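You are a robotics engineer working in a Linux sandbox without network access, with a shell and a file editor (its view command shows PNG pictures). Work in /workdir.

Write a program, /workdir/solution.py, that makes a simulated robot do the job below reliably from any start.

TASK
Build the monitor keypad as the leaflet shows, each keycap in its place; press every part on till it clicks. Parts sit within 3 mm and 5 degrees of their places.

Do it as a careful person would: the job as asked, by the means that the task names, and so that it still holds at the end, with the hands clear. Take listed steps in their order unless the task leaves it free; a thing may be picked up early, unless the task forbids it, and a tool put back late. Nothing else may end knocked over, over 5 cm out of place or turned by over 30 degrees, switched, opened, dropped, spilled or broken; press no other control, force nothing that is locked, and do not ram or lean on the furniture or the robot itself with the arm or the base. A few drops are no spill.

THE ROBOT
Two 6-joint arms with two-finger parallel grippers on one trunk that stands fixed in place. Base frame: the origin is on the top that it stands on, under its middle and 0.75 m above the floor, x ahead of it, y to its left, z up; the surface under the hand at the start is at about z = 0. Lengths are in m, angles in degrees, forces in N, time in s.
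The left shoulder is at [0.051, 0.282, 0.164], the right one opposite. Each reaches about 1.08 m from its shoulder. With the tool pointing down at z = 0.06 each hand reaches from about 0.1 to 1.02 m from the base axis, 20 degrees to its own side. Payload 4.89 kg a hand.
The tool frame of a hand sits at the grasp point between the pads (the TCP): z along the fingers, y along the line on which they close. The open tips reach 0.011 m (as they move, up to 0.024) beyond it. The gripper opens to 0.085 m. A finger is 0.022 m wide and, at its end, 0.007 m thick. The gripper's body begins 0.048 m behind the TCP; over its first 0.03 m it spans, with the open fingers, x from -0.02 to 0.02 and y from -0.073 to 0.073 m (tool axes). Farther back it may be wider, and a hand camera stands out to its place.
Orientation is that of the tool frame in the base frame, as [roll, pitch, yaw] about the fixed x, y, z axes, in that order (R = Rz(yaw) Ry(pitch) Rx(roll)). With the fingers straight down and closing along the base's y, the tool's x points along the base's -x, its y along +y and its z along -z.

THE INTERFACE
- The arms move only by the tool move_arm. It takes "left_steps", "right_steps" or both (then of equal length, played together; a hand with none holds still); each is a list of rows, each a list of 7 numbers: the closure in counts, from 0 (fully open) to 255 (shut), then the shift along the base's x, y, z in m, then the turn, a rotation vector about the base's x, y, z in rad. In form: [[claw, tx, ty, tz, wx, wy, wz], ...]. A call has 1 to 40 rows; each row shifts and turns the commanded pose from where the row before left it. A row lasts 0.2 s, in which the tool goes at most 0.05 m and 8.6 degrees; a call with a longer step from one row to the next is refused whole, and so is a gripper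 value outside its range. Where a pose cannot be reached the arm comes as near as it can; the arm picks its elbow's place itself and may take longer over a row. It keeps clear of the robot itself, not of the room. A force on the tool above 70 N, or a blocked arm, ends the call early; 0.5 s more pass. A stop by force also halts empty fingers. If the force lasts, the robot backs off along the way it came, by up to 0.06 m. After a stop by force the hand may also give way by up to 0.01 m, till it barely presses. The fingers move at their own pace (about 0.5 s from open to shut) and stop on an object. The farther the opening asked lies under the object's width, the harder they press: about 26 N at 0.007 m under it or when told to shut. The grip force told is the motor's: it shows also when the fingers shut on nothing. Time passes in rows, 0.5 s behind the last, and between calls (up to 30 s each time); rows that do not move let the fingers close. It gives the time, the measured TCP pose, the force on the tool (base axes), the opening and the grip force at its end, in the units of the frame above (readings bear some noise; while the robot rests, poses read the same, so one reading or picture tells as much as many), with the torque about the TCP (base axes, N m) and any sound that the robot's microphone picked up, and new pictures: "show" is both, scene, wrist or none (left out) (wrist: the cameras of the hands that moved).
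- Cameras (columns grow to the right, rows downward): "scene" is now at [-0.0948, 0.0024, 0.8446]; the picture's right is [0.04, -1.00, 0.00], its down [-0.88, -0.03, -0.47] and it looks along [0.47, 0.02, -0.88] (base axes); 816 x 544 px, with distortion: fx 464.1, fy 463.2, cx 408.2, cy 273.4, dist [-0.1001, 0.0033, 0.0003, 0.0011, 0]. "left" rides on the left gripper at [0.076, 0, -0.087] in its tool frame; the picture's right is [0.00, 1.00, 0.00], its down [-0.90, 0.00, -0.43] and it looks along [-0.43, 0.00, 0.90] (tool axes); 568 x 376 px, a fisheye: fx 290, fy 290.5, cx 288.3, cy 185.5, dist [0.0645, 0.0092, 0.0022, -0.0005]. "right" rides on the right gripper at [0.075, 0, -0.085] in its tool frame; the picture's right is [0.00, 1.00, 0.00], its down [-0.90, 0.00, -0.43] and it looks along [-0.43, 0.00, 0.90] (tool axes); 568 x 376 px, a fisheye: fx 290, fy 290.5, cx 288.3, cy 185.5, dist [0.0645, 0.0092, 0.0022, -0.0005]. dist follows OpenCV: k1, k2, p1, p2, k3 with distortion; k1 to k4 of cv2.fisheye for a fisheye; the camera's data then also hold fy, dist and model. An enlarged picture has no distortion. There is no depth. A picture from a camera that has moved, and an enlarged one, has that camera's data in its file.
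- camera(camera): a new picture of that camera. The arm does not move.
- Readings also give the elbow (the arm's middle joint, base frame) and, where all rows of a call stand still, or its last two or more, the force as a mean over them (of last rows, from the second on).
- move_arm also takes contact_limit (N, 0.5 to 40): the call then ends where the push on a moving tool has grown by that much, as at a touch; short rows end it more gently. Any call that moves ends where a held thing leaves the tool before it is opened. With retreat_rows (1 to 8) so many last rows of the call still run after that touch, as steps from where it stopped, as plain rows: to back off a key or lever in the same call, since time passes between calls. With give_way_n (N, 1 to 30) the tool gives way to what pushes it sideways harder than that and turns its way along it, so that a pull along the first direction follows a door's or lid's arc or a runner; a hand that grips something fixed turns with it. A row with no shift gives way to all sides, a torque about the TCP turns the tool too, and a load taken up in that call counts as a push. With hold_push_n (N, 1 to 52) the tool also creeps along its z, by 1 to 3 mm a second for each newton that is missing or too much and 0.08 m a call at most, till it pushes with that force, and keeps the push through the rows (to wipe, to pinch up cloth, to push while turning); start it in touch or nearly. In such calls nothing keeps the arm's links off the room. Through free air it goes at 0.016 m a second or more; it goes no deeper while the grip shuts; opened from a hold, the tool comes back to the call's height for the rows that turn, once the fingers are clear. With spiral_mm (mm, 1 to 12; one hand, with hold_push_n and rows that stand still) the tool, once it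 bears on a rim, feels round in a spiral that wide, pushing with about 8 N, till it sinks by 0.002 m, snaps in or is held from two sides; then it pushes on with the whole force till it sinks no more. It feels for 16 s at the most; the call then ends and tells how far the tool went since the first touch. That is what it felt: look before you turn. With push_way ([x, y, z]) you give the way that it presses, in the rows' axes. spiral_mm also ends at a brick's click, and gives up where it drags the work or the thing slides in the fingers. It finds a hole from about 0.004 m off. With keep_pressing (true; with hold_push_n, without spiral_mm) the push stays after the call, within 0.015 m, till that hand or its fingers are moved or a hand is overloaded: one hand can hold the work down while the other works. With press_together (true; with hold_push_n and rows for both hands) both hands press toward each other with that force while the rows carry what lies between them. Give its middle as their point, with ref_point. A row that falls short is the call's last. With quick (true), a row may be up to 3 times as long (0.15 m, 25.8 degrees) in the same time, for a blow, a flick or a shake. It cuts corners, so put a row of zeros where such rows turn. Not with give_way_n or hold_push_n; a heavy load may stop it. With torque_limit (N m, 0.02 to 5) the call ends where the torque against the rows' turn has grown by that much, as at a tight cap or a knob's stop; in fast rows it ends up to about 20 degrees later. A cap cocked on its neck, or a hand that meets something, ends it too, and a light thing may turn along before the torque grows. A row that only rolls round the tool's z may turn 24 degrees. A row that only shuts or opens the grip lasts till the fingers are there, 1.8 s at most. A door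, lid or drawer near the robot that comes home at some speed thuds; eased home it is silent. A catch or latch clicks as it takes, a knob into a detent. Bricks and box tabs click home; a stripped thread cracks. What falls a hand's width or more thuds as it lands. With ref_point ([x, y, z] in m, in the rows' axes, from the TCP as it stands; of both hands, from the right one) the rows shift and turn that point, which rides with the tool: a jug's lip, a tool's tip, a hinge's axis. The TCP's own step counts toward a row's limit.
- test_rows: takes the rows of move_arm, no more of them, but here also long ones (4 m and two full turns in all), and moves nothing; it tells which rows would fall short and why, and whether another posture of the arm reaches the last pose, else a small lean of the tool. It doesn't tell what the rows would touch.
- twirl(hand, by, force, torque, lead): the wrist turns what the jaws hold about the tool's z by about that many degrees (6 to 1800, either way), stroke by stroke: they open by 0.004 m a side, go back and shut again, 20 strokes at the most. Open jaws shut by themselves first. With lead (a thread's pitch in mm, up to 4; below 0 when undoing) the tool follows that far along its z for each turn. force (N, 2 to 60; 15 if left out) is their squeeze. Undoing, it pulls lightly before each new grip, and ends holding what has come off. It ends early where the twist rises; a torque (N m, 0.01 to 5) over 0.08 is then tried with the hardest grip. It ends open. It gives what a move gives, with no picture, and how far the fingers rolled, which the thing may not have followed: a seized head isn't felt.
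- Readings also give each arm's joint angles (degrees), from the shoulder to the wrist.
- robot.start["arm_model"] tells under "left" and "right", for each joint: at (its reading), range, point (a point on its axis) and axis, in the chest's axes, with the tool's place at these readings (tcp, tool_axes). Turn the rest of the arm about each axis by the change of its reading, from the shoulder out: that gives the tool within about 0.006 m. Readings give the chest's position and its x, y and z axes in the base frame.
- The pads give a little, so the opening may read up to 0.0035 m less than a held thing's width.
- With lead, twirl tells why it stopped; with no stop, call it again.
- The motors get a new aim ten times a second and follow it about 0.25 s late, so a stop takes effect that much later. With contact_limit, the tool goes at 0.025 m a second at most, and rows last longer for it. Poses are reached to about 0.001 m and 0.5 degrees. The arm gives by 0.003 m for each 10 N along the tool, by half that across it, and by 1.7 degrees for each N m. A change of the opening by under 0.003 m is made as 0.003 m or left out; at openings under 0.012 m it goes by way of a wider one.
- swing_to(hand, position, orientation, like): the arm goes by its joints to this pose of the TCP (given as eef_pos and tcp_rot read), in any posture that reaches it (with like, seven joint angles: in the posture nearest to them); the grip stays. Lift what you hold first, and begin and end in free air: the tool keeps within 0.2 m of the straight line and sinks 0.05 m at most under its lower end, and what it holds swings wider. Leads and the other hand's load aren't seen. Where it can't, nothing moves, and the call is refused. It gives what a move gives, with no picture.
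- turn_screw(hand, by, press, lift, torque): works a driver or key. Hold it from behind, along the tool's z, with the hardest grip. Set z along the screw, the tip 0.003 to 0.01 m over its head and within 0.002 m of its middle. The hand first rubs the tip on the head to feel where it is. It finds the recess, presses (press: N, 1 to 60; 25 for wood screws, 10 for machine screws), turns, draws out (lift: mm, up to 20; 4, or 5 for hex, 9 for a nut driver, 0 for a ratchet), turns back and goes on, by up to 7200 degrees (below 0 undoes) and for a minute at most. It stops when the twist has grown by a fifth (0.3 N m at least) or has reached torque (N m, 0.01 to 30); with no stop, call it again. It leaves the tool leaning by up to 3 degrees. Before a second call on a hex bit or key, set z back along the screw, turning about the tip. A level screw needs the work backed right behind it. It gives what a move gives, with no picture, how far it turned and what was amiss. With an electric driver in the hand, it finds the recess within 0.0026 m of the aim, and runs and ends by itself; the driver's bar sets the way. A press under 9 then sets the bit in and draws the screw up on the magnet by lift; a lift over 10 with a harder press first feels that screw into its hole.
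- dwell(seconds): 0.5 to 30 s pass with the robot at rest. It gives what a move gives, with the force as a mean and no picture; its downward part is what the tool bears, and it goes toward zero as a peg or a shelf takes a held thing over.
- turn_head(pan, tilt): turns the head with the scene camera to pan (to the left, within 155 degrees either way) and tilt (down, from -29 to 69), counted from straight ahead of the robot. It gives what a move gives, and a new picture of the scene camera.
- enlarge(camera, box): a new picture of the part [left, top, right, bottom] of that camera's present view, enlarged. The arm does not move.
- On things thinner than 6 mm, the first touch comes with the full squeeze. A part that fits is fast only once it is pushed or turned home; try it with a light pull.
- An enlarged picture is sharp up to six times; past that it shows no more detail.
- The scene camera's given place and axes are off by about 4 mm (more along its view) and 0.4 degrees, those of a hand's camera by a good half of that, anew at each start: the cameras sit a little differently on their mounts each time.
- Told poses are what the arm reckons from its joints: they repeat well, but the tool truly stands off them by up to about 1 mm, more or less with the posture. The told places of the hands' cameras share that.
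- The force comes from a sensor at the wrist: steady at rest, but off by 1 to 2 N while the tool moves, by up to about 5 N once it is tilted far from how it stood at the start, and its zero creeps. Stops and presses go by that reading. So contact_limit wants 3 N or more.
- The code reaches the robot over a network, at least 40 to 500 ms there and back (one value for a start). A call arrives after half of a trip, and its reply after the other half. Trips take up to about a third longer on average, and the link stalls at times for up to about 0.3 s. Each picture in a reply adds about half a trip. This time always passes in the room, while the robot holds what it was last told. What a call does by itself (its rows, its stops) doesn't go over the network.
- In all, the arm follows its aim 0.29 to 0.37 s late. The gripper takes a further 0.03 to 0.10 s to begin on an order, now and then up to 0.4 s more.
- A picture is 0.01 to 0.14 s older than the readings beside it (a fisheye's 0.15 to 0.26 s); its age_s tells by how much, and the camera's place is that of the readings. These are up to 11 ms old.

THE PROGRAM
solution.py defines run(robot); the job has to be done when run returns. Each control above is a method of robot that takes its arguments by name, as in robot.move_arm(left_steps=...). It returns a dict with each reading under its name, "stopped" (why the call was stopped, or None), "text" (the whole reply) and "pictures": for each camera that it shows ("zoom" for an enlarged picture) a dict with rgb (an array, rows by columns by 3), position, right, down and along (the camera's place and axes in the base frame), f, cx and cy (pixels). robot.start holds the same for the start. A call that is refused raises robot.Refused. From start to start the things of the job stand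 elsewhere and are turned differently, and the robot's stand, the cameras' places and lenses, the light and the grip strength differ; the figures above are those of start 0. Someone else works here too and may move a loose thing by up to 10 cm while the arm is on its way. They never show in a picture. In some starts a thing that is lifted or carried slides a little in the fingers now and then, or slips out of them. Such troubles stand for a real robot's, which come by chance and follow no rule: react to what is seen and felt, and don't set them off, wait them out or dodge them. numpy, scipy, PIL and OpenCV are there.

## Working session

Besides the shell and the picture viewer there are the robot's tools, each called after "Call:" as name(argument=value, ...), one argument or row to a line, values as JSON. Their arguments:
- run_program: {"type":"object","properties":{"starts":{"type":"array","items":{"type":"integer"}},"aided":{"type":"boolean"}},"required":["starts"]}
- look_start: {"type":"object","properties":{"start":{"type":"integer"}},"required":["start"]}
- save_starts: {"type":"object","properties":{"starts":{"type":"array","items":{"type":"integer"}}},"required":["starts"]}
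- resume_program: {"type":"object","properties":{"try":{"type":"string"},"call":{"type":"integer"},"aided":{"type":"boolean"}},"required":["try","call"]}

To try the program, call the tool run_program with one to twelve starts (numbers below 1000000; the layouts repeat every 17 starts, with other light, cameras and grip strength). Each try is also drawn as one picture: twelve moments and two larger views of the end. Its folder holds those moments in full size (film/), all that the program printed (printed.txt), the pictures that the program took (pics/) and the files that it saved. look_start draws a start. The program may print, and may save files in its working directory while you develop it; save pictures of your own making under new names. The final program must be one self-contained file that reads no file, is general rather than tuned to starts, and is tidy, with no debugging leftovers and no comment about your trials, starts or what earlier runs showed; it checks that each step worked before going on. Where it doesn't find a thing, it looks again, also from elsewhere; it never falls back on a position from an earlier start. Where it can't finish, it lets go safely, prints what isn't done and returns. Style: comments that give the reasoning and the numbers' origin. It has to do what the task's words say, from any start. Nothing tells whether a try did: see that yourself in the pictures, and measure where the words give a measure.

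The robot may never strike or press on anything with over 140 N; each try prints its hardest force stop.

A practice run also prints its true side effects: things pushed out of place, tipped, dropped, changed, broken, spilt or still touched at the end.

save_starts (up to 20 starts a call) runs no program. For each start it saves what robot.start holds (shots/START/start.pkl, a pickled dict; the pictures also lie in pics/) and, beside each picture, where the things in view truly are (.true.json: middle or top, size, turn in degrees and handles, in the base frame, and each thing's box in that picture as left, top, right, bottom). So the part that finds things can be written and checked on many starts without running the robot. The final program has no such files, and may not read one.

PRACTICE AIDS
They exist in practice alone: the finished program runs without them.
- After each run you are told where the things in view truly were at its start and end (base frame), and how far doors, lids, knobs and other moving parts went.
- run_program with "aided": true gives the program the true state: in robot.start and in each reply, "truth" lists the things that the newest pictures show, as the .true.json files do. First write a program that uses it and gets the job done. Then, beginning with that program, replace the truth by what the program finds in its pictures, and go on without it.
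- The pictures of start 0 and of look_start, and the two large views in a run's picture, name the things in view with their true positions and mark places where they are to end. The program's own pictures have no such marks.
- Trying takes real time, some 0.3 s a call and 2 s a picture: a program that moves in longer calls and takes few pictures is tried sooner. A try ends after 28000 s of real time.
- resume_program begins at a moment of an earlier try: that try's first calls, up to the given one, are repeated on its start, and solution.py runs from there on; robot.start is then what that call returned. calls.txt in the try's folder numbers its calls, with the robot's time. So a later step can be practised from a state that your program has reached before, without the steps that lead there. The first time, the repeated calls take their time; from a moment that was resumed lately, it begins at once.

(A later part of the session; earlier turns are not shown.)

```bash
cd /workdir; cat runs/024_start22/log.txt; echo; tail -30 runs/024_start22/printed.txt; ls runs/024_start22
```

```text
calib [-1.3 -1.1 -1.8] [-0.1  0.1  0.1] [327.9  44.9  24.9] -90.2 err 0.09
calib [ 0.8 -0.8 -0.9] [ 0.  -0.3 -0.1] [328.4  44.9  25.1] -89.9 err 0.11
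survey t=80 ye(287,-269)0.30 gr(352,-193)0.39 bl(321,-70)0.37 sw(335,361)0.23 re(429,-103)0.34 sw(386,111)0.25 sw(414,42)0.25 sw(287,-11)0.22 di(216,8)0.17 kn(299,-220)0.30 heaps 4
== switch at key 1 picture 12
   left sees switch [408.7  39.   15.1] tilt 0 fit 1.05 merit 0.22 off [-5.1 -2.5]
   took w 15.6 crowd 0.00 held [2.  0.  7.1] close fit 1.42 0.18 settle [-0.1  0.1  0. ] tilt 1.2
   in hand d [-0.6  0.2  0. ] rot [0.7 0.3 0.3] edges 0.75 w 15.6
   push 5.8:2 5.4:3 4.8:4 4.5:6 3.9:8 3.8:9 3.5:11(2,-1) 2.6:12(2,-2) 2.2:14(2,-2) 1.9:16(3,-3) 1.7:16(3,-3) -0.9:15*(3,-2)
   inspect [-0.1  0.4  0.4] [ 0.5 -0.3 -0.1] fit 1.68 merit 0.34
== switch at key 2 picture 18
   left sees switch [381.6 109.1  15.1] tilt 0 fit 1.00 merit 0.21 off [-4.1 -1.8]
   took w 15.6 crowd 0.00 held [2.1 0.  6.7] close fit 1.50 0.27 settle [ 0.1 -0.  -0.2] tilt 0.8
   in hand d [-0.1  0.4 -0. ] rot [-0.3  2.6  0.1] edges 0.71 w 15.6
   push 5.8:2 5.4:3 4.6:4 4.3:5 4.0:8 3.8:9 3.5:11(1,-2) 2.4:11(1,-2) 2.0:13(2,-2) 1.6:14(2,-3) 1.4:16(2,-3) -0.7:14*(2,-2)
   inspect [-0.1  0.   0.9] [0.5 0.7 0.1] fit 1.68 merit 0.37
== switch at key 3 picture 24
   left sees switch [332.3 360.2  15.1] tilt 0 fit 1.08 merit 0.19 off [-2.5 -0.4]
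   took w 16.0 crowd 0.00 held [-2.7 -0.   6.4] close fit 1.49 0.21 settle [ 0.1  0.1 -0.4] tilt 0.6
   in hand d [ 0.6  0.3 -0. ] rot [ 0.4 -0.2 -0.4] edges 0.74 w 15.6
   push 7.7:2 7.5:3(4,0) 6.8:4 6.4:4(3,0) 6.0:8(3,1) 5.7:8 5.3:10(2,2) 4.4:12(-1,2) 4.1:13(1,3) 3.7:15(1,3) 3.4:16(-2,4) 0.5:12*(2,2)
   inspect [ 0.3 -0.4  0.2] [ 0.1 -0.2  0.4] fit 1.77 merit 0.33
== switch at key 4 picture 30
   left sees switch [280.7 -13.3  15.1] tilt 0 fit 1.37 merit 0.26 off [-5.8 -1.8]
   shifting grip: yaw -15 lean 0 -> 0 cost 1.05 crowd 0.00 open 24
   took w 16.7 crowd 0.00 held [-9.7 -0.4  4.5] close fit 1.53 0.26 settle [-0.   0.1 -0. ] tilt 1.0
   set down at [250.1 159.6  28.9]
   left sees switch [261.7 154.   15.1] tilt 0 fit 0.96 merit 0.21 off [ 3.2 -0.8]
   took w 15.6 crowd 0.00 held [-1.8  0.   6.3] close fit 1.37 0.22 settle [-0.   0.5  0.3] tilt 0.7
   in hand d [0.5 0.3 0. ] rot [ 0.3  0.2 -0.1] edges 0.77 w 15.6
   push 8.2:2(2,1) 7.1:3 6.3:4(2,0) 6.0:5 6.0:7 5.9:8(2,2) 5.5:10(-1,2) 4.5:11(0,3) 4.2:12(1,3) 3.9:15(0,4) 3.7:15(0,4) 0.5:11*(1,3)
   inspect [ 0.2  0.2 -0.2] [-0.1 -0.6 -0. ] fit 1.71 merit 0.34
== display picture 39
   left sees display [206.6   4.6  14.3] tilt 0 fit 1.60 merit 0.25 off [-9.  -3.6]
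   took w 16.0 crowd 0.00 held [-0.1 -0.   7.3] close fit 1.37 0.10 settle [ 0.2  0.2 -1.2] tilt 0.6
   in hand d [-0.7  0.3 -0. ] rot [-0.7 -1.1 -0.3] edges 0.70 w 16.0
   in hand d [-0.2  0.1 -0. ] rot [-1.  -1.7 -0.1] edges 0.69 w 16.0
   in hand d [ 0. -0. -0.] rot [-0.9 -1.5 -0.1] edges 0.68 w 16.0
   in hand d [ 0. -0.  0.] rot [-0.8 -1.2 -0.2] edges 0.66 w 16.0
   in hand d [-0.  -0.1  0. ] rot [-0.  -0.4 -0.3] edges 0.62 w 16.0
   push 6.0:2 5.6:2 4.7:4 4.4:5(-2,-1) 4.4:9(-0,-2) 4.2:11(1,-3) 4.0:14(-2,-3) 4.0:14(-2,-3) 3.9:17(-1,-4) 3.8:20(-1,-5) 3.7:23(-1,-5) 2.4:-6*(-4,0) 8.3:4 8.3:6 7.8:7(1,-2) 7.9:8(1,-2) 7.6:11(1,-3) 7.4:14(1,-3) 7.0:16(-1,-5) 7.0:20(-1,-6) 7.0:20(-1,-6) 6.8:22(-1,-6) 8.4:4(1,-4) 8.4:6(1,-2) 7.9:7(1,-3) 7.8:8(2,-2) 7.5:10(2,-3) 7.3:14(2,-4) 7.0:17(3,-4) 7.0:17(2,-4) 6.9:20(3,-5) 6.8:22(0,-6) 8.1:4(1,-4) 8.1:7(2,-5) 7.6:7(2,-5) 7.2:9(2,-5) 6.8:11(2,-6) 6.8:12(2,-7) 6.6:15(3,-7) 6.6:18(3,-8) 6.6:20(3,-8) 6.4:23(3,-9) 8.1:3 8.1:6(0,-2) 7.6:7(1,-2) 7.2:8(1,-2) 6.8:11(1,-3) 6.8:12(1,-4) 6.6:14(1,-3) 6.5:16(2,-1) 6.5:20(2,-4)
!! display: it does not go in
   HEARD pop
   set down at [257.9 154.9  32.4]
== display picture 52
   left sees display [258.1 155.4  14.3] tilt 0 fit 1.48 merit 0.21 off [-1.5  0.1]
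   took w 16.0 crowd 0.00 held [ 0.  -0.   7.7] close fit 1.38 0.15 settle [ 0.7  0.  -0.9] tilt 0.3
   in hand d [-1.   0.3  0. ] rot [-0.5 -0.3 -0.4] edges 0.70 w 16.0
   in hand d [ 0.  0. -0.] rot [-0.7 -0.2 -0.3] edges 0.66 w 16.0
   in hand d [-0.3 -0.1  2.4] rot [0.4 2.9 0.1] edges 0.70 w 16.0
   in hand d [-1.9 -0.   0. ] rot [ 0.4 -1.4 -0.3] edges 0.64 w 16.0
   in hand d [ 1.9 -0.  -0. ] rot [0.5 2.8 0.2] edges 0.63 w 16.0
   push 9.9:9(4,2) 9.6:23(5,-2) 9.6:2 9.6:6(-3,1) 9.6:16(-3,-0) 9.6:19(-3,-1) 9.6:22 9.8:2 9.8:6(2,-3) 9.8:8(2,-2) 9.7:12(3,-3) 9.7:14(3,-3) 9.6:17(4,-4) 9.5:20(4,-5) 9.4:22(5,-5) 10.4:5(1,-4) 8.9:8(1,-5) 8.8:9(1,-5) 8.7:11(-1,-5) 8.7:15(2,-6) 8.6:18(3,-7) 8.6:21(3,-7) 8.5:23(4,-8) 9.7:2(0,-3) 9.6:6 9.5:9(2,-1) 9.5:12(2,-1) 9.5:15(2,-2) 9.5:18(3,-3) 9.5:21(3,-3) 9.5:23(3,-1)
!! display: it does not go in
   set down at [257.4 156.8  35.2]
== display picture 65
   left sees display [257.7 157.1  14.3] tilt 0 fit 1.46 merit 0.21 off [-1.8  1.8]
   took w 16.0 crowd 0.00 held [ 0.1 -0.   8.3] close fit 1.43 0.16 settle [ 0.4 -0.2 -0.6] tilt 0.3
   in hand d [-0.3  0.2 -0. ] rot [ 1.2 -0.2  0.2] edges 0.67 w 16.0
   in hand d [-0.2 -0.1 -0. ] rot [ 1.9 -0.8  0.2] edges 0.67 w 16.0
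   in hand d [0.2 0.1 0. ] rot [ 1.5 -0.3  0. ] edges 0.67 w 16.0
   in hand d [-0.2 -0.1 -0. ] rot [ 1.8 -0.9  0. ] edges 0.72 w 16.0
   in hand d [ 0. -0.  0.] rot [ 1.9 -0.7 -0. ] edges 0.64 w 16.0
   push 12.0:4 12.0:12(2,-2) 12.0:26(4,-5) 12.3:3(1,-2) 12.3:12(2,-2) 11.9:24(5,-2) 12.5:2 11.4:6 11.3:17(2,-2) 11.1:20(1,-3) 11.0:23(4,-3) 12.5:2 12.5:3 11.5:9(1,-4) 11.3:21(3,-7) 11.2:23(3,-7) 13.7:2 12.3:3 11.3:9 11.2:20(2,-2) 11.0:23(3,-3) 10.9:25(3,-1) 11.6:2
!! display: it does not go in
   set down at [258.2 155.2  33.1]
== display picture 78
   left sees display [258.1 155.8  14.3] tilt 0 fit 1.41 merit 0.19 off [-1.4  0.5]
   took w 16.3 crowd 0.00 held [ 0.3 -0.   7.4] close fit 1.54 0.22 settle [ 0.4 -0.2 -1. ] tilt 0.6
   in hand d [-2.2 -1.  -0.1] rot [ 6.  -0.4 -0.1] edges 0.70 w 16.3
   in hand d [1.5 0.9 0.1] rot [2.  3.5 0. ] edges 0.70 w 16.3
   in hand d [-0.2  0.1 -1.8] rot [ 2.3  0.2 -0. ] edges 0.77 w 16.0
   in hand d [-0.2  0.1  0. ] rot [ 2.1 -0.4  0.1] edges 0.69 w 16.0
   in hand d [ 0. -0. -0.] rot [ 2.2 -0.3  0.1] edges 0.74 w 16.0
   push 12.3:3 11.8:11(-2,-1) 11.8:12(-3,-1) 11.7:14(-3,-1) 11.5:16(-3,-2) 11.3:19(-2,-2) 9.4:17(-3,-2) 9.4:20(-2,-2) 9.4:22(-1,-2) 11.9:8 11.9:11(2,-2) 11.9:15(2,-3) 11.9:17(2,-3) 11.9:20(3,-4) 11.9:20(2,-3) 11.6:22(-0,-4) 12.7:2 11.5:6(-0,3) 11.0:15(3,1) 10.7:19(4,-0) 10.7:22(4,-1) 10.6:25(4,-1) 12.5:2 11.2:6 11.0:18(2,-3) 11.0:21(4,-4) 10.9:23(4,-4) 12.0:4 11.3:6(-3,1) 10.8:16(0,-2) 10.6:17(-0,-2) 10.5:20(1,-3) 10.5:22(1,-4) 8.0:20(-0,-3) 7.9:23(3,-4)
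!! display: it does not go in
   set down at [258.7 155.   31.1]
== display picture 91
   left sees display [258.  155.2  14.3] tilt 0 fit 1.67 merit 0.27 off [-1.5 -0.1]
   took w 16.7 crowd 0.00 held [0.1 0.  7.2] close fit 1.61 0.26 settle [ 0.4 -0.3 -0.8] tilt 0.3
   in hand d [-0.6 -0.9 -0.1] rot [ 6.8 -0.8 -0.1] edges 0.69 w 16.7
   in hand d [-0.3  0.3  0. ] rot [ 4.3 -0.8 -0.1] edges 0.75 w 16.3
   in hand d [-0.4  0.4  0. ] rot [ 2.6 -1.1 -0.1] edges 0.74 w 16.0
   in hand d [ 0.1  0.1 -0. ] rot [ 2.4 -1.  -0. ] edges 0.71 w 16.0
   push 12.2:3 11.2:9 11.0:17(3,-2) 10.8:20(3,-5) 10.6:22(4,-3) 10.6:26(4,-5) 12.3:2 10.9:6 10.7:14 10.6:17(2,-1) 10.4:19(3,-2) 10.1:22(3,-2) 10.0:22(3,-2) 7.3:19(3,-1) 7.2:23(5,-2) 7.9:2 7.9:4 7.9:6 7.5:8 7.4:12 7.3:15 7.2:18(2,-2) 7.2:20(2,-2) 8.1:3 8.1:6 7.5:8 7.0:10(1,-2) 6.8:12(2,-1) 6.8:14*(2,-2)
   inspect [-0.2  0.2  3.9] [-1.3  2.6 -0.3] fit 1.42 merit 0.14
!! display: it has clicked, but sits 3.9 mm and 3 degrees off
== yellow keycap at key 1 picture 103
   right sees yellow [ 278.3 -271.1   11.7] tilt 0 fit 1.59 merit 0.27 off [-8.5 -2.2]
   took w 18.0 crowd 0.00 held [ 1.9 -0.   0.6] close fit 1.63 0.28 settle [ 0.1 -0.2 -0.5] tilt 0.2
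   in hand d [-0.6 -0.1  0. ] rot [1.1 1.4 0.6] edges 0.58 w 18.0
   in hand d [ 0.4 -0.  -0. ] rot [1.5 3.1 0.6] edges 0.68 w 18.0
   in hand d [ 0.  0. -0.] rot [1.3 3.2 0.6] edges 0.70 w 18.0
   in hand d [-1.   0.2  2.3] rot [0.8 5.3 0.3] edges 0.69 w 18.0
   push 4.1:3 3.7:4 3.2:6 3.2:7(1,2) 3.1:9 4.4:4 3.4:3 3.3:5 3.2:7 3.1:10(2,-1) 4.4:2 4.4:2 4.3:5(-2,-0) 4.1:8(-3,-0) 4.1:11(-5,-1) 3.4:3 3.3:5(-2,-1) 3.1:7(-2,-1) 3.0:10(-3,-2)
   tap -> 4.4 6.0:2 8.3:-1* 4.4:3 4.4:2
   inspect [-0.3  0.6  3.9] [-0.9 -0.7 -0.1] fit 1.65 merit 0.23
!! yellow keycap at key 1: it has clicked, but sits 4.0 mm and 1 degrees off
== blue keycap at key 2 picture 115
   right sees blue [314.3 -72.1  11.7] tilt 0 fit 1.46 merit 0.26 off [-0.3 -0.3]
   took w 18.0 crowd 0.00 held [ 1.1 -0.   0.7] close fit 1.40 0.24 settle [-0.1  0.4 -0.6] tilt 0.8
   in hand d [-0.6 -0.1 -0. ] rot [ 4.2 -0.6  0.1] edges 0.65 w 18.0
   in hand d [ 0.5  0.  -0. ] rot [4.1 1.4 0.2] edges 0.67 w 18.0
   in hand d [ 0.3  0.  -0. ] rot [4.1 3.1 0.3] edges 0.75 w 18.0
   in hand d [ 0. -0.  0.] rot [4.  3.2 0.2] edges 0.74 w 18.0
   in hand d [-0. -0.  0.] rot [4.2 3.3 0.3] edges 0.75 w 18.0
   push 5.2:3 4.9:4 4.6:5(-2,3) 4.5:8(-2,1) 4.4:10(-3,0) 6.7:2 5.6:3 5.6:3 4.6:3(3,3) 4.5:6(3,0) 4.4:8(0,2) 6.5:4 6.5:5(-1,2) 6.4:8(-2,-1) 6.3:3(-1,3) 4.4:3 4.4:6 4.4:8 5.9:2 4.7:3(0,4) 4.6:5(-0,3) 4.6:8(-0,4)
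!! blue keycap at key 2: it does not go in
   set down at [ 318.7 -124.7   26.4]
== blue keycap at key 2 picture 128
   right sees blue [ 317.5 -125.4   11.7] tilt 0 fit 1.41 merit 0.22 off [ 0.3 -0.3]
   took w 18.4 crowd 0.00 held [2.1 0.  0.6] close fit 1.44 0.24 settle [ 0.2  0.1 -0.5] tilt 0.1
   in hand d [-0.8  0.5 -0. ] rot [-7.1  0.2  0.4] edges 0.66 w 18.4
   push 6.6:2(-2,-1) 6.4:5(-2,-2) 3.8:3(-4,0) 3.7:5 3.5:7
   tap -> 3.6 5.2:2 7.7:-1* 3.6:2
   inspect [-0.3  0.6  3.7] [-1.1  0.2  0.9] fit 1.13 merit 0.28
!! blue keycap at key 2: it has clicked, but sits 3.7 mm and 1 degrees off
== green keycap at key 3 picture 134
   right sees green [ 344.2 -196.5   11.7] tilt 0 fit 1.45 merit 0.26 off [ 0.7 -0.7]
   took w 18.4 crowd 0.00 held [-1.8 -0.   0.8] close fit 1.50 0.26 settle [ 0.5  0.4 -1. ] tilt 0.3
   in hand d [-0.5  0.  -0. ] rot [2.5 1.9 0.1] edges 0.70 w 18.0
   push 3.5:2 3.5:2 3.1:4 2.9:7(1,2)
   tap -> 2.5 4.4:2 6.2:-1* 2.5:2 2.5:2
   inspect [-0.5 -0.3  2.7] [ 1.3  0.1 -0.4] fit 1.72 merit 0.42
== red keycap at key 4 picture 140
   right sees red [ 422.4 -106.3   11.7] tilt 0 fit 1.37 merit 0.22 off [-6.7 -3.1]
   took w 18.0 crowd 0.00 held [-1.9 -0.   0.7] close fit 1.31 0.15 settle [-0.2  0.4  0.2] tilt 0.4
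   in hand d [-0.8 -0.2 -0. ] rot [6.  1.3 0.1] edges 0.63 w 18.0
   push 2.2:2 2.1:2 1.9:4
   tap -> 1.5 3.4:5 5.7:-0* 1.5:2
   inspect [-0.6 -0.   1.7] [ 0.4  0.1 -0.1] fit 1.73 merit 0.39
== knob picture 146
   right sees knob [ 291.5 -222.    14.6] tilt 0 fit 1.14 merit 0.27 off [0.6 0.4]
   took w 19.7 crowd 0.00 held [ 0.1 -0.   3.1] close fit 1.27 0.16 settle [ 0.2 -0.  -0.7] tilt 0.4
   in hand d [-0.6  0.1 -0. ] rot [-1.1 -2.1 -0.2] edges 0.57 w 19.7
   push 2.1:2 1.9:4(-2,0) 1.8:7 1.8:7 1.7:10 1.6:12(-1,2) 0.7:13*(-0,2)
   inspect [-0.1 -0.   0.3] [ 1.4 -1.4 -0. ] fit 1.25 merit 0.17
!! Not done: display, yellow keycap at key 1, blue keycap at key 2

display: it does not go in
display: it does not go in
display: it does not go in
display: it does not go in
display: it has clicked, but sits 3.9 mm and 3 degrees off
yellow keycap at key 1: it has clicked, but sits 4.0 mm and 1 degrees off
blue keycap at key 2: it does not go in
blue keycap at key 2: it has clicked, but sits 3.7 mm and 1 degrees off
Not done: display, yellow keycap at key 1, blue keycap at key 2
cpu 99 s
calls.txt
film
film.png
log.pkl
log.txt
pics
printed.txt
solution.py
```

```bash
cd /workdir; cat runs/024_start48/log.txt; echo; tail -30 runs/024_start48/printed.txt
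```

```text
calib [-1.7  0.6 -1.5] [ 0.1 -0.1 -0. ] [277.1  -4.7  24.7] -89.8 err 0.11
calib [1.5 0.4 1.6] [ 0.   0.2 -0. ] [278.6  -5.2  25.5] -90.0 err 0.06
survey t=73 ye(199,-269)0.30 bl(270,-158)0.34 gr(313,-270)0.35 di(207,153)0.29 sw(331,141)0.19 sw(376,226)0.17 re(402,-177)0.29 sw(241,115)0.25 kn(248,-248)0.24 sw(220,31)0.22 heaps 4
== switch at key 1 picture 12
   left sees switch [236.6 114.7  15.5] tilt 0 fit 1.13 merit 0.28 off [-4.  -0.3]
   STOP stopped in row 2 (left hand): the held thing left the tool; the commanded pose is now the measured one [238.3 113.3  34.5] [-0.2 -0.2 -0.2] w 0.0
   took w 0.0 crowd 0.00 held [ 2.6 -0.   9.2] close fit 1.55 0.28 settle [-0.2  0.1  0.3] tilt 0.7
   in hand d [0. 0. 0.] rot [0. 0. 0.] edges 0.00 w 0.0
!! switch at key 1: it slipped out of the fingers
== switch at key 1 picture 15
survey t=127 bl(270,-158)0.34 gr(313,-270)0.36 ye(199,-269)0.29 kn(88,294)0.06 di(207,153)0.27 sw(331,141)0.20 sw(377,226)0.17 re(402,-177)0.30 sw(245,119)0.24 kn(248,-248)0.23 sw(220,31)0.22 heaps 4
   left sees switch [240.9 118.6  15.5] tilt 0 fit 1.21 merit 0.26 off [-4.1 -0.2]
   took w 15.6 crowd 0.00 held [ 2.2 -0.   6.6] close fit 1.59 0.28 settle [ 0.  -0.  -0.1] tilt 0.4
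   STOP stopped in row 10 (left hand): the held thing left the tool; the commanded pose is now the measured one [279.2  13.9  50.3] [-0.4  0.2  0.2] w 0.0
!! switch at key 1: stopped on the way: stopped in row 10 (left hand): the held thing left the tool; the commanded pose is now the measured one
== switch at key 1 picture 24
survey t=184 gr(313,-270)0.36 bl(270,-158)0.33 ye(199,-269)0.30 di(207,153)0.28 sw(331,141)0.19 sw(377,226)0.18 re(402,-177)0.29 kn(248,-248)0.22 sw(220,31)0.22 sw(282,16)0.05 di(84,-22)0.06 heaps 4
   left sees switch [216.4  30.6  15.5] tilt 0 fit 1.43 merit 0.35 off [-4.  -0.5]
   took w 15.6 crowd 0.00 held [2.2 0.  7. ] close fit 1.50 0.22 settle [ 0.3  0.2 -0.6] tilt 0.3
!! switch at key 1: the arm fell short
   STOP stopped in row 4 (left hand): the force on the tool changed by as much as was asked; the commanded pose now lies on the row's line, as far along as the tool got [359.9  73.5  13.6] [-0.2  0.2  2.2] w 15.6
== switch at key 1 picture 33
survey t=247 bl(270,-158)0.34 gr(313,-270)0.36 ye(199,-269)0.30 di(207,153)0.29 sw(331,141)0.19 sw(377,226)0.18 re(402,-177)0.30 sw(362,74)0.15 kn(248,-248)0.23 sw(281,15)0.04 heaps 4
   left sees switch [327.7 141.1  15.5] tilt 0 fit 1.21 merit 0.22 off [-3.7  0.1]
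   took w 15.6 crowd 0.00 held [ 1.7 -0.   6.3] close fit 1.26 0.25 settle [-0.1 -0.3 -0.6] tilt 0.2
!! switch at key 1: the arm fell short
   STOP stopped in row 4 (left hand): the force on the tool changed by as much as was asked; the commanded pose now lies on the row's line, as far along as the tool got [358.7   3.8  13.2] [-0.3  0.1  1.5] w 15.6
== switch at key 1 picture 42
survey t=307 gr(313,-270)0.36 bl(270,-158)0.33 ye(199,-269)0.31 di(207,153)0.28 sw(377,226)0.17 re(402,-177)0.28 sw(362,74)0.15 sw(360,5)0.14 kn(248,-248)0.24 sw(281,17)0.16 kn(112,-181)0.04 heaps 4
   left sees switch [372.7 226.4  15.5] tilt 0 fit 0.78 merit 0.12 off [-3.9  0.7]
   took w 15.6 crowd 0.00 held [2.  0.  6.6] close fit 1.50 0.19 settle [ 0.2 -0.1 -0.5] tilt 0.5
!! switch at key 1: the arm fell short
   STOP stopped in row 4 (left hand): the force on the tool changed by as much as was asked; the commanded pose now lies on the row's line, as far along as the tool got [199.1  73.5  13.2] [-0.8 -0.2  2.7] w 15.6
== switch at key 1 picture 51
survey t=366 ye(199,-269)0.31 gr(313,-270)0.36 bl(270,-158)0.34 di(207,153)0.29 re(402,-177)0.29 sw(362,74)0.15 sw(360,5)0.13 kn(248,-248)0.23 sw(281,17)0.16 sw(202,76)0.15 kn(583,306)0.09 heaps 4
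!! switch at key 1: it is not where it was seen
== switch at key 1 picture 59
survey t=406 bl(270,-158)0.34 gr(313,-270)0.36 ye(199,-269)0.29 di(207,153)0.29 re(402,-177)0.30 sw(362,74)0.15 sw(360,5)0.15 kn(248,-248)0.22 sw(282,17)0.16 sw(202,76)0.15 di(84,-21)0.04 heaps 4
   left sees switch [357.6  75.   15.5] tilt 0 fit 1.44 merit 0.18 off [-4.   0.5]
   took w 15.6 crowd 0.00 held [ 2.4 -0.   6.7] close fit 1.55 0.21 settle [ 0.4 -0.3 -0.9] tilt 0.2
!! switch at key 1: the arm fell short
   STOP stopped in row 12 (left hand): the held thing left the tool; the commanded pose is now the measured one [350.1 104.2  38.7] [ 0.3 -0.2  0.8] w 0.0
   STOP stopped in row 9 (left hand): the force on the tool changed by as much as was asked; the commanded pose now lies on the row's line, as far along as the tool got [350.5 104.3  19.2] [ 0.3 -0.2  0.9] w 0.0
== switch at key 1 picture 68
survey t=464 bl(270,-158)0.34 gr(313,-270)0.36 ye(199,-269)0.30 di(207,153)0.28 re(402,-177)0.31 sw(340,90)0.14 sw(360,5)0.14 kn(248,-248)0.23 sw(281,17)0.18 sw(202,76)0.16 heaps 4
   left sees switch [197.7  75.4  15.5] tilt 0 fit 1.12 merit 0.28 off [-4.2 -0.4]
   took w 15.6 crowd 0.00 held [1.9 0.  6.4] close fit 1.74 0.35 settle [ 0.1 -0.1 -0.3] tilt 0.1
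!! switch at key 1: the arm fell short
   STOP stopped in row 4 (left hand): the force on the tool changed by as much as was asked; the commanded pose now lies on the row's line, as far along as the tool got [199.3  73.8  13.1] [-0.4 -0.1  1.7] w 15.6
== switch at key 2 picture 77
survey t=523 bl(270,-158)0.34 ye(199,-269)0.31 gr(313,-270)0.34 di(207,153)0.29 re(402,-177)0.28 sw(360,5)0.16 sw(340,90)0.13 kn(248,-248)0.22 sw(202,76)0.18 sw(282,16)0.06 kn(581,307)0.08 heaps 4
   left sees switch [198.2  75.4  15.5] tilt 0 fit 1.08 merit 0.26 off [-4.1 -0.3]
   took w 15.6 crowd 0.00 held [ 1.9 -0.   6.2] close fit 1.64 0.35 settle [ 0.1 -0.2 -0.3] tilt 0.3
   in hand d [-0.2  0.1 -0. ] rot [-0.4 -1.  -0.1] edges 0.77 w 15.6
   push 6.3:2 5.8:2 5.3:3 4.5:5 4.2:6(2,-0) 4.1:8(2,-1) 3.7:11(3,-1) 2.8:10(3,-1) 2.3:12(0,-2) 2.1:13(3,0) 1.7:15(1,-2) 1.6:16 -0.3:15*(3,-2)
   inspect [-0.1 -0.3  0.1] [-0.2 -2.3  0.2] fit 1.73 merit 0.38
== switch at key 3 picture 89
   left sees switch [356.8   4.9  15.5] tilt 0 fit 1.38 merit 0.32 off [-3.6 -0.2]
   took w 15.6 crowd 0.00 held [-2.6 -0.   6.1] close fit 1.49 0.21 settle [ 0.3 -0.4 -0.7] tilt 0.4
   in hand d [ 0.2 -0.2 -0. ] rot [ 1.3  1.7 -0.5] edges 0.80 w 15.6
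   push 5.7:2 5.2:4 4.4:4 4.1:6 3.9:8(-2,1) 3.8:9 2.8:11(-1,2) 2.5:12(-2,2) 2.1:14(-2,2) 1.6:16(-3,3) -0.2:13*(-2,2)
   inspect [-0.2 -0.5  0.4] [-0.6 -0.1  0.2] fit 1.63 merit 0.34
== switch at key 4 picture 95
   left sees switch [336.8  90.2  15.5] tilt 0 fit 1.18 merit 0.28 off [-3.4 -0.1]
   took w 15.6 crowd 0.00 held [-2.1 -0.   6.4] close fit 1.46 0.21 settle [-0.1  0.1  0.1] tilt 0.2
   in hand d [ 0.2 -0.2 -0. ] rot [ 1.1  1.1 -0.1] edges 0.84 w 15.6
   push 6.3:2 5.4:3 4.8:5 4.5:6 4.0:8 3.6:11 3.0:11 2.8:12 2.5:14(-1,2) 1.9:16(-2,2) -0.1:13*(-1,2) -0.1:2
   inspect [-0.1  0.1  1.1] [ 0.7 -1.4  0. ] fit 1.77 merit 0.35
== display picture 101
   left sees display [203.8 155.6  14.7] tilt 0 fit 1.50 merit 0.21 off [-3.1  2.7]
   took w 16.1 crowd 0.00 held [-0.1 -0.   8.4] close fit 1.00 0.18 settle [-0.1 -0.7 -1.4] tilt 0.6
   in hand d [-0.3 -0.2 -0. ] rot [ 1.3 -0.3 -0.4] edges 0.65 w 16.1
   push 6.2:2 5.7:3 5.4:4 4.7:5 4.5:6 4.1:9 3.1:9(2,-1) 2.8:11(2,-2) 2.6:11 2.2:14(2,-2) -0.4:10*(-1,-2)
   inspect [-0.2  0.2  1.2] [ 0.5 -0.4  0.1] fit 1.77 merit 0.45
== blue keycap at key 2 picture 107
   right sees blue [ 265.4 -158.6   11.5] tilt 0 fit 1.49 merit 0.26 off [-4.4 -0.1]
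   took w 18.0 crowd 0.00 held [ 2.1 -0.   0.5] close fit 1.45 0.22 settle [ 0.2  0.1 -0.2] tilt 0.7
   in hand d [-0.9  0.2 -0. ] rot [ 3.  -0.8 -0.9] edges 0.67 w 18.0
   push 1.3:2 1.4:5(-2,0)
   tap -> -0.8 2.3:2 3.8:-1*
   inspect [-0.5  0.2 -1.1] [-1.6 -1.2  0.1] fit 1.71 merit 0.43
== green keycap at key 3 picture 113
   right sees green [ 308.5 -270.5   11.5] tilt 0 fit 1.49 merit 0.28 off [-4.1 -0.2]
   took w 18.0 crowd 0.00 held [-2.1  0.   1.2] close fit 1.47 0.23 settle [ 0.2  0.1 -0.1] tilt 0.2
   in hand d [-1.1  0.4 -0. ] rot [-3.1  3.2 -0.1] edges 0.62 w 18.0
   push 1.5:2 1.5:5(-3,0)
   tap -> -0.7 2.3:2 2.3:2 5.1:-1* -0.7:3
   inspect [-0.5 -0.1 -0.5] [-0.   0.8  1.1] fit 1.74 merit 0.44
== red keycap at key 4 picture 119
   right sees red [ 397.5 -176.4   11.5] tilt 0 fit 1.31 merit 0.19 off [-4.   0.3]
   took w 18.0 crowd 0.00 held [-2.   0.   0.6] close fit 1.38 0.19 settle [0.1 0.1 0. ] tilt 0.6
   in hand d [ 0.3  0.  -0. ] rot [1.6 1.1 0.6] edges 0.54 w 18.0
   push 1.9:5
   tap -> -0.7 2.1:2 4.0:-1* -0.7:3
   inspect [-0.3 -0.1 -0.4] [ 1.1  1.3 -0.1] fit 1.80 merit 0.46
== knob picture 125
   right sees knob [ 243.8 -248.3   14.4] tilt 0 fit 1.22 merit 0.25 off [-3.7 -0.2]
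   took w 19.6 crowd 0.00 held [-0.2  0.   3.2] close fit 1.31 0.16 settle [ 0.4 -0.1 -0.6] tilt 1.2
   in hand d [-0.2  0.4 -0. ] rot [-1.1 -0.8 -0.2] edges 0.66 w 19.6
   push 8.0:2 1.2:2 1.1:5 1.1:8 1.0:10(-1,2) 0.8:13(2,2) -0.4:13*(-1,3)
   inspect [-0.2 -0.1  1. ] [ 0.9 -0.1 -0.3] fit 1.59 merit 0.30
!! Not done: switch at key 1, yellow keycap at key 1

switch at key 1: it slipped out of the fingers
switch at key 1: stopped on the way: stopped in row 10 (left hand): the held thing left the tool; the commanded pose is now the measured one
switch at key 1: the arm fell short
switch at key 1: the arm fell short
switch at key 1: the arm fell short
switch at key 1: it is not where it was seen
switch at key 1: the arm fell short
switch at key 1: the arm fell short
Not done: switch at key 1, yellow keycap at key 1
cpu 210 s
```

```bash
cd /workdir; grep -n -A22 "== green" runs/024_start46/log.txt | head -50; echo; grep -n -A12 "== knob" runs/024_start49/log.txt; echo; for f in runs/0*/log.txt; do awk -v f=$f '/^== /{on=($2=="display")} on&&/push|tap|!!/{print f": "$0}' $f; done | cut -c1-420
```

```text
56:== green keycap at key 3 picture 66
57-   right sees green [ 376.  -271.3   11.6] tilt 0 fit 1.22 merit 0.15 off [-5.7  3.2]
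58-   took w 18.5 crowd 0.00 held [-2.5  0.   0.5] close fit 1.37 0.19 settle [ 0.4  0.4 -0.9] tilt 0.4
59-   in hand d [-1.8  0.2 -0. ] rot [-6.5  1.9 -0.1] edges 0.74 w 18.5
60-   push 2.9:3 2.9:6 2.7:7
61-   tap -> 3.2 5.0:2 5.0:3 4.9:3 4.1:2 4.1:3 4.1:3 3.8:2 3.2:2
62-   inspect [ 0.1 -0.4  2.4] [ 0.3  0.1 -0. ] fit 0.30 merit 0.02
63-!! green keycap at key 3: it did not click into its place
64:== green keycap at key 3 picture 72
65-survey t=507 gr(335,23)0.31 re(480,63)0.38 kn(244,-234)0.20 kn(161,-136)0.04 heaps 4
66-   left sees green [329.6  23.9  34. ] tilt 32 fit 1.41 merit 0.24 off [-5.2  0.4]
67-   shifting grip: yaw -89 lean 0 -> -22 cost 0.69 crowd 0.00 open 24
68-   took w 18.2 crowd 0.00 held [ 4.7 -0.2  1.4] close fit 1.27 0.19 settle [ 0.  -1.5 -2.6] tilt 33.6
69-   set down at [261.5 155.1  30.5]
70-   left sees green [255.6 155.3  11.8] tilt 0 fit 1.46 merit 0.28 off [-3.2  0.9]
71-   took w 18.5 crowd 0.00 held [-2.  -0.   0.7] close fit 1.56 0.29 settle [ 0.3 -0.  -0.3] tilt 0.8
72-   in hand d [-0.8 -0.1 -0. ] rot [ 6.7  3.  -0.2] edges 0.72 w 18.5
73-   push 0.5:2 0.4:4 0.3:6
74-   tap -> -1.0 0.8:2 2.9:-0* -1.0:3
75-   inspect [-0.3 -0.2 -0.6] [1.7 2.8 1.7] fit 1.70 merit 0.44
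76-== red keycap at key 4 picture 87
77-   left sees red [475.   63.2  11.8] tilt 0 fit 1.37 merit 0.23 off [-4.6  0.5]
78-   took w 18.5 crowd 0.41 held [-1.7 -0.   0.6] close fit 1.48 0.27 settle [ 0.4  0.2 -0.7] tilt 0.3
79-   in hand d [-0.2 -0.3 -2.3] rot [ 9.8  1.3 -0.1] edges 0.63 w 18.5
80-   push 0.9:3 0.7:6
81-   tap -> -1.2 1.2:3 3.4:1* -1.0:2 -1.2:6(-1,2) -0.9:2
82-   inspect [-0.6 -0.3 -0.8] [2.2 0.5 0.2] fit 1.76 merit 0.42
83-== knob picture 93
84-   right sees knob [ 239.2 -231.5   14.5] tilt 0 fit 1.20 merit 0.26 off [-4.5  3. ]
85-   took w 20.1 crowd 0.00 held [-0.1  0.   3.1] close fit 1.41 0.19 settle [ 1.   0.3 -1.4] tilt 1.2
86-   in hand d [-0.7 -0.1 -0. ] rot [ 0.5 -1.2  0.8] edges 0.68 w 20.1

70:== knob picture 72
71-!! knob: it is not where it was seen
72:== knob picture 74
73-survey t=629 kn(239,-256)0.32 heaps 4
74-   right sees knob [ 240.6 -258.9   15. ] tilt 0 fit 0.73 merit 0.11 off [ 1.9 -2.5]
75-   took w 19.5 crowd 0.00 held [ 0.1 -0.   2.5] close fit 1.08 0.12 settle [-0.1 -0.2 -0.4] tilt 0.3
76-   in hand d [-0.2  0.  -0. ] rot [-1.6 -0.9  0.7] edges 0.57 w 19.5
77-   push 8.3:2 1.1:3 1.1:6 1.1:6 1.0:8 0.9:11(1,2) 0.9:13(-1,3) -0.1:14*(-0,3)
78-   inspect [-0.1  0.3  0.3] [-0.2 -0.9  0.1] fit 1.46 merit 0.26
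79-!! The keypad is built.

runs/018_start34/log.txt:    push 6.4:2 5.5:4 5.2:6 4.7:8 4.6:9 4.6:12 4.6:14 3.0:13 2.7:14 -0.0:9*
runs/019_start38/log.txt:    push 6.8:3 6.4:4 5.6:5 5.3:6 4.9:8 3.9:10 3.4:11 3.2:12 2.7:14 2.7:15 1.4:15 1.4:18 1.3:21 1.3:24
runs/019_start38/log.txt:    tap -> 0.2 1.9:3 4.6:0* 0.3:3
runs/019_start42/log.txt: !! display: it has moved
runs/019_start43/log.txt:    push 6.7:2 5.8:4 5.5:5 5.2:7 5.1:8 4.3:8 4.0:10 3.6:12 3.1:15 1.6:12*
runs/019_start45/log.txt:    push 6.7:2 5.9:4 5.5:5 5.4:5 5.1:7 4.9:10 4.9:14 4.9:16 3.3:13 2.8:15 0.9:14*
runs/022_start38/log.txt:    push 6.1:2 5.6:2 5.0:4 4.7:5 4.2:8 4.1:8 3.3:9 2.9:11 2.5:13 2.3:14 -0.4:11*
runs/022_start40/log.txt:    push 5.9:3 5.5:5 5.2:6 4.9:8 3.9:9 3.5:10 3.1:11 2.6:13 1.4:13 1.4:14 1.4:18 1.4:19 1.3:22
runs/022_start40/log.txt:    tap -> 0.1 1.7:3 4.0:-0* 0.1:2
runs/022_start42/log.txt:    push 6.6:2 6.1:3 5.1:5 4.9:6 4.5:8 4.4:9 4.4:12 4.4:15 4.3:18 4.3:20 -0.2:10*
runs/022_start43/log.txt:    push 6.7:2 6.2:3 5.3:5 5.1:6 4.6:9 4.5:10 3.5:11 3.1:11 2.4:13 2.1:14 1.8:16 1.8:21 1.8:24
runs/022_start43/log.txt:    tap -> 0.4 2.8:3 5.6:-0* 0.4:2
runs/022_start45/log.txt:    push 5.4:3 5.1:5 4.9:5 4.7:8 4.7:11 4.7:14 4.6:16 4.5:18 4.4:21 4.3:24 4.8:2 6.3:2 5.2:4 4.9:5 4.8:6 4.7:8 4.7:11 4.9:13 4.9:16 4.8:19 4.7:21 4.6:24 6.5:2 5.3:4 5.0:5 4.8:6 4.8:8 4.8:11 4.8:13 4.7:16 4.6:18 0.2:10*
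runs/022_start47/log.txt:    push 6.4:2 5.6:4 5.2:5 5.0:6 4.7:8 3.7:9 3.4:10 3.3:11 2.8:13 -0.1:10*
runs/023_start1/log.txt: !! display: dropped on purpose
runs/023_start1/log.txt: !! display: it does not come to stand upright
runs/023_start1/log.txt: !! display: stopped on the way: stopped in row 5 (right hand): the held thing left the tool; the commanded pose is now the measured one
runs/023_start1/log.txt: !! display: stopped on the way: stopped in row 9 (right hand): the held thing left the tool; the commanded pose is now the measured one
runs/023_start1/log.txt:    push 5.8:2 5.4:2 4.8:4 4.6:6 4.6:9 4.5:11 4.4:14 4.3:16 4.3:19 4.3:19 4.2:22 0.1:13*
runs/023_start3/log.txt: !! display: dropped on purpose
runs/023_start3/log.txt: !! display: it does not come to stand upright
runs/023_start3/log.txt: !! display: it does not come to stand upright
runs/023_start3/log.txt: !! display: it is not where it was seen
runs/023_start3/log.txt:    push 6.6:3 5.9:4 5.4:5 5.2:6 4.6:8 3.8:9 3.8:9 3.3:11 2.8:13 2.3:15 -0.1:9*
runs/023_start42/log.txt: !! display: dropped on purpose
runs/023_start42/log.txt: !! display: it does not go in
runs/023_start42/log.txt: !! display: it does not go in
runs/023_start42/log.txt:    push 5.7:2 4.9:4 4.6:5 4.0:8 3.9:9 3.2:9 2.8:10 2.3:13 2.2:14 -1.0:9* -1.0:3
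runs/023_start45/log.txt: !! display: dropped on purpose
runs/023_start45/log.txt:    push 6.2:2 5.9:3 5.0:4 4.7:6 4.4:8 3.5:9 3.2:10 3.1:11 2.9:12 2.5:14 0.3:11* 0.3:3
runs/024_start22/log.txt:    push 6.0:2 5.6:2 4.7:4 4.4:5(-2,-1) 4.4:9(-0,-2) 4.2:11(1,-3) 4.0:14(-2,-3) 4.0:14(-2,-3) 3.9:17(-1,-4) 3.8:20(-1,-5) 3.7:23(-1,-5) 2.4:-6*(-4,0) 8.3:4 8.3:6 7.8:7(1,-2) 7.9:8(1,-2) 7.6:11(1,-3) 7.4:14(1,-3) 7.0:16(-1,-5) 7.0:20(-1,-6) 7.0:20(-1,-6) 6.8:22(-1,-6) 8.4:4(1,-4) 8.4:6(1,-2) 7.9:7(1,-3) 7.8:8(2,-2) 7.5:10(2,-3) 7.3:14(2,-4) 7.0:17(3,-4) 7.0:17(2,-4) 6.9:20(3,-5) 6.8:22(0,-6) 8
runs/024_start22/log.txt: !! display: it does not go in
runs/024_start22/log.txt:    push 9.9:9(4,2) 9.6:23(5,-2) 9.6:2 9.6:6(-3,1) 9.6:16(-3,-0) 9.6:19(-3,-1) 9.6:22 9.8:2 9.8:6(2,-3) 9.8:8(2,-2) 9.7:12(3,-3) 9.7:14(3,-3) 9.6:17(4,-4) 9.5:20(4,-5) 9.4:22(5,-5) 10.4:5(1,-4) 8.9:8(1,-5) 8.8:9(1,-5) 8.7:11(-1,-5) 8.7:15(2,-6) 8.6:18(3,-7) 8.6:21(3,-7) 8.5:23(4,-8) 9.7:2(0,-3) 9.6:6 9.5:9(2,-1) 9.5:12(2,-1) 9.5:15(2,-2) 9.5:18(3,-3) 9.5:21(3,-3) 9.5:23(3,-1)
runs/024_start22/log.txt: !! display: it does not go in
runs/024_start22/log.txt:    push 12.0:4 12.0:12(2,-2) 12.0:26(4,-5) 12.3:3(1,-2) 12.3:12(2,-2) 11.9:24(5,-2) 12.5:2 11.4:6 11.3:17(2,-2) 11.1:20(1,-3) 11.0:23(4,-3) 12.5:2 12.5:3 11.5:9(1,-4) 11.3:21(3,-7) 11.2:23(3,-7) 13.7:2 12.3:3 11.3:9 11.2:20(2,-2) 11.0:23(3,-3) 10.9:25(3,-1) 11.6:2
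runs/024_start22/log.txt: !! display: it does not go in
runs/024_start22/log.txt:    push 12.3:3 11.8:11(-2,-1) 11.8:12(-3,-1) 11.7:14(-3,-1) 11.5:16(-3,-2) 11.3:19(-2,-2) 9.4:17(-3,-2) 9.4:20(-2,-2) 9.4:22(-1,-2) 11.9:8 11.9:11(2,-2) 11.9:15(2,-3) 11.9:17(2,-3) 11.9:20(3,-4) 11.9:20(2,-3) 11.6:22(-0,-4) 12.7:2 11.5:6(-0,3) 11.0:15(3,1) 10.7:19(4,-0) 10.7:22(4,-1) 10.6:25(4,-1) 12.5:2 11.2:6 11.0:18(2,-3) 11.0:21(4,-4) 10.9:23(4,-4) 12.0:4 11.3:6(-3,1) 10.8:16(0,-2) 10.6:
runs/024_start22/log.txt: !! display: it does not go in
runs/024_start22/log.txt:    push 12.2:3 11.2:9 11.0:17(3,-2) 10.8:20(3,-5) 10.6:22(4,-3) 10.6:26(4,-5) 12.3:2 10.9:6 10.7:14 10.6:17(2,-1) 10.4:19(3,-2) 10.1:22(3,-2) 10.0:22(3,-2) 7.3:19(3,-1) 7.2:23(5,-2) 7.9:2 7.9:4 7.9:6 7.5:8 7.4:12 7.3:15 7.2:18(2,-2) 7.2:20(2,-2) 8.1:3 8.1:6 7.5:8 7.0:10(1,-2) 6.8:12(2,-1) 6.8:14*(2,-2)
runs/024_start22/log.txt: !! display: it has clicked, but sits 3.9 mm and 3 degrees off
runs/024_start24/log.txt:    push 6.2:2(0,-2) 6.1:4(0,-3) 4.9:4 4.6:6(1,-4) 4.5:7 3.9:9(1,-2) 2.9:9(1,-5) 2.6:10(2,-3) 2.1:13(2,-6) 2.0:14(2,-4) -0.7:10*(1,-3) -0.7:4(1,-2)
runs/024_start27/log.txt:    push 5.8:2 5.5:3 4.8:4 4.5:6(1,-2) 3.8:8(2,-2) 3.8:9(2,-2) 3.6:11(2,-2) 3.6:14(-0,-3) 2.1:12(2,-3) 1.9:14(-0,-3) -0.6:9*(0,-3) -0.6:3
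runs/024_start46/log.txt:    push 5.5:2 4.6:4 4.3:5 4.3:6 4.2:8 4.1:11(1,-2) 3.7:14(1,-3) 3.7:17(-1,-4) 1.8:14(-1,-4) -0.8:10*(-2,-2)
runs/024_start48/log.txt:    push 6.2:2 5.7:3 5.4:4 4.7:5 4.5:6 4.1:9 3.1:9(2,-1) 2.8:11(2,-2) 2.6:11 2.2:14(2,-2) -0.4:10*(-1,-2)
runs/024_start49/log.txt:    push 5.5:3 5.0:4 4.2:4 4.1:6 3.9:8(1,-2) 3.6:11(1,-2) 3.5:14(-1,-3) 3.4:14(-1,-3) 1.8:13(-1,-4) -1.1:9*(-2,-2)
```

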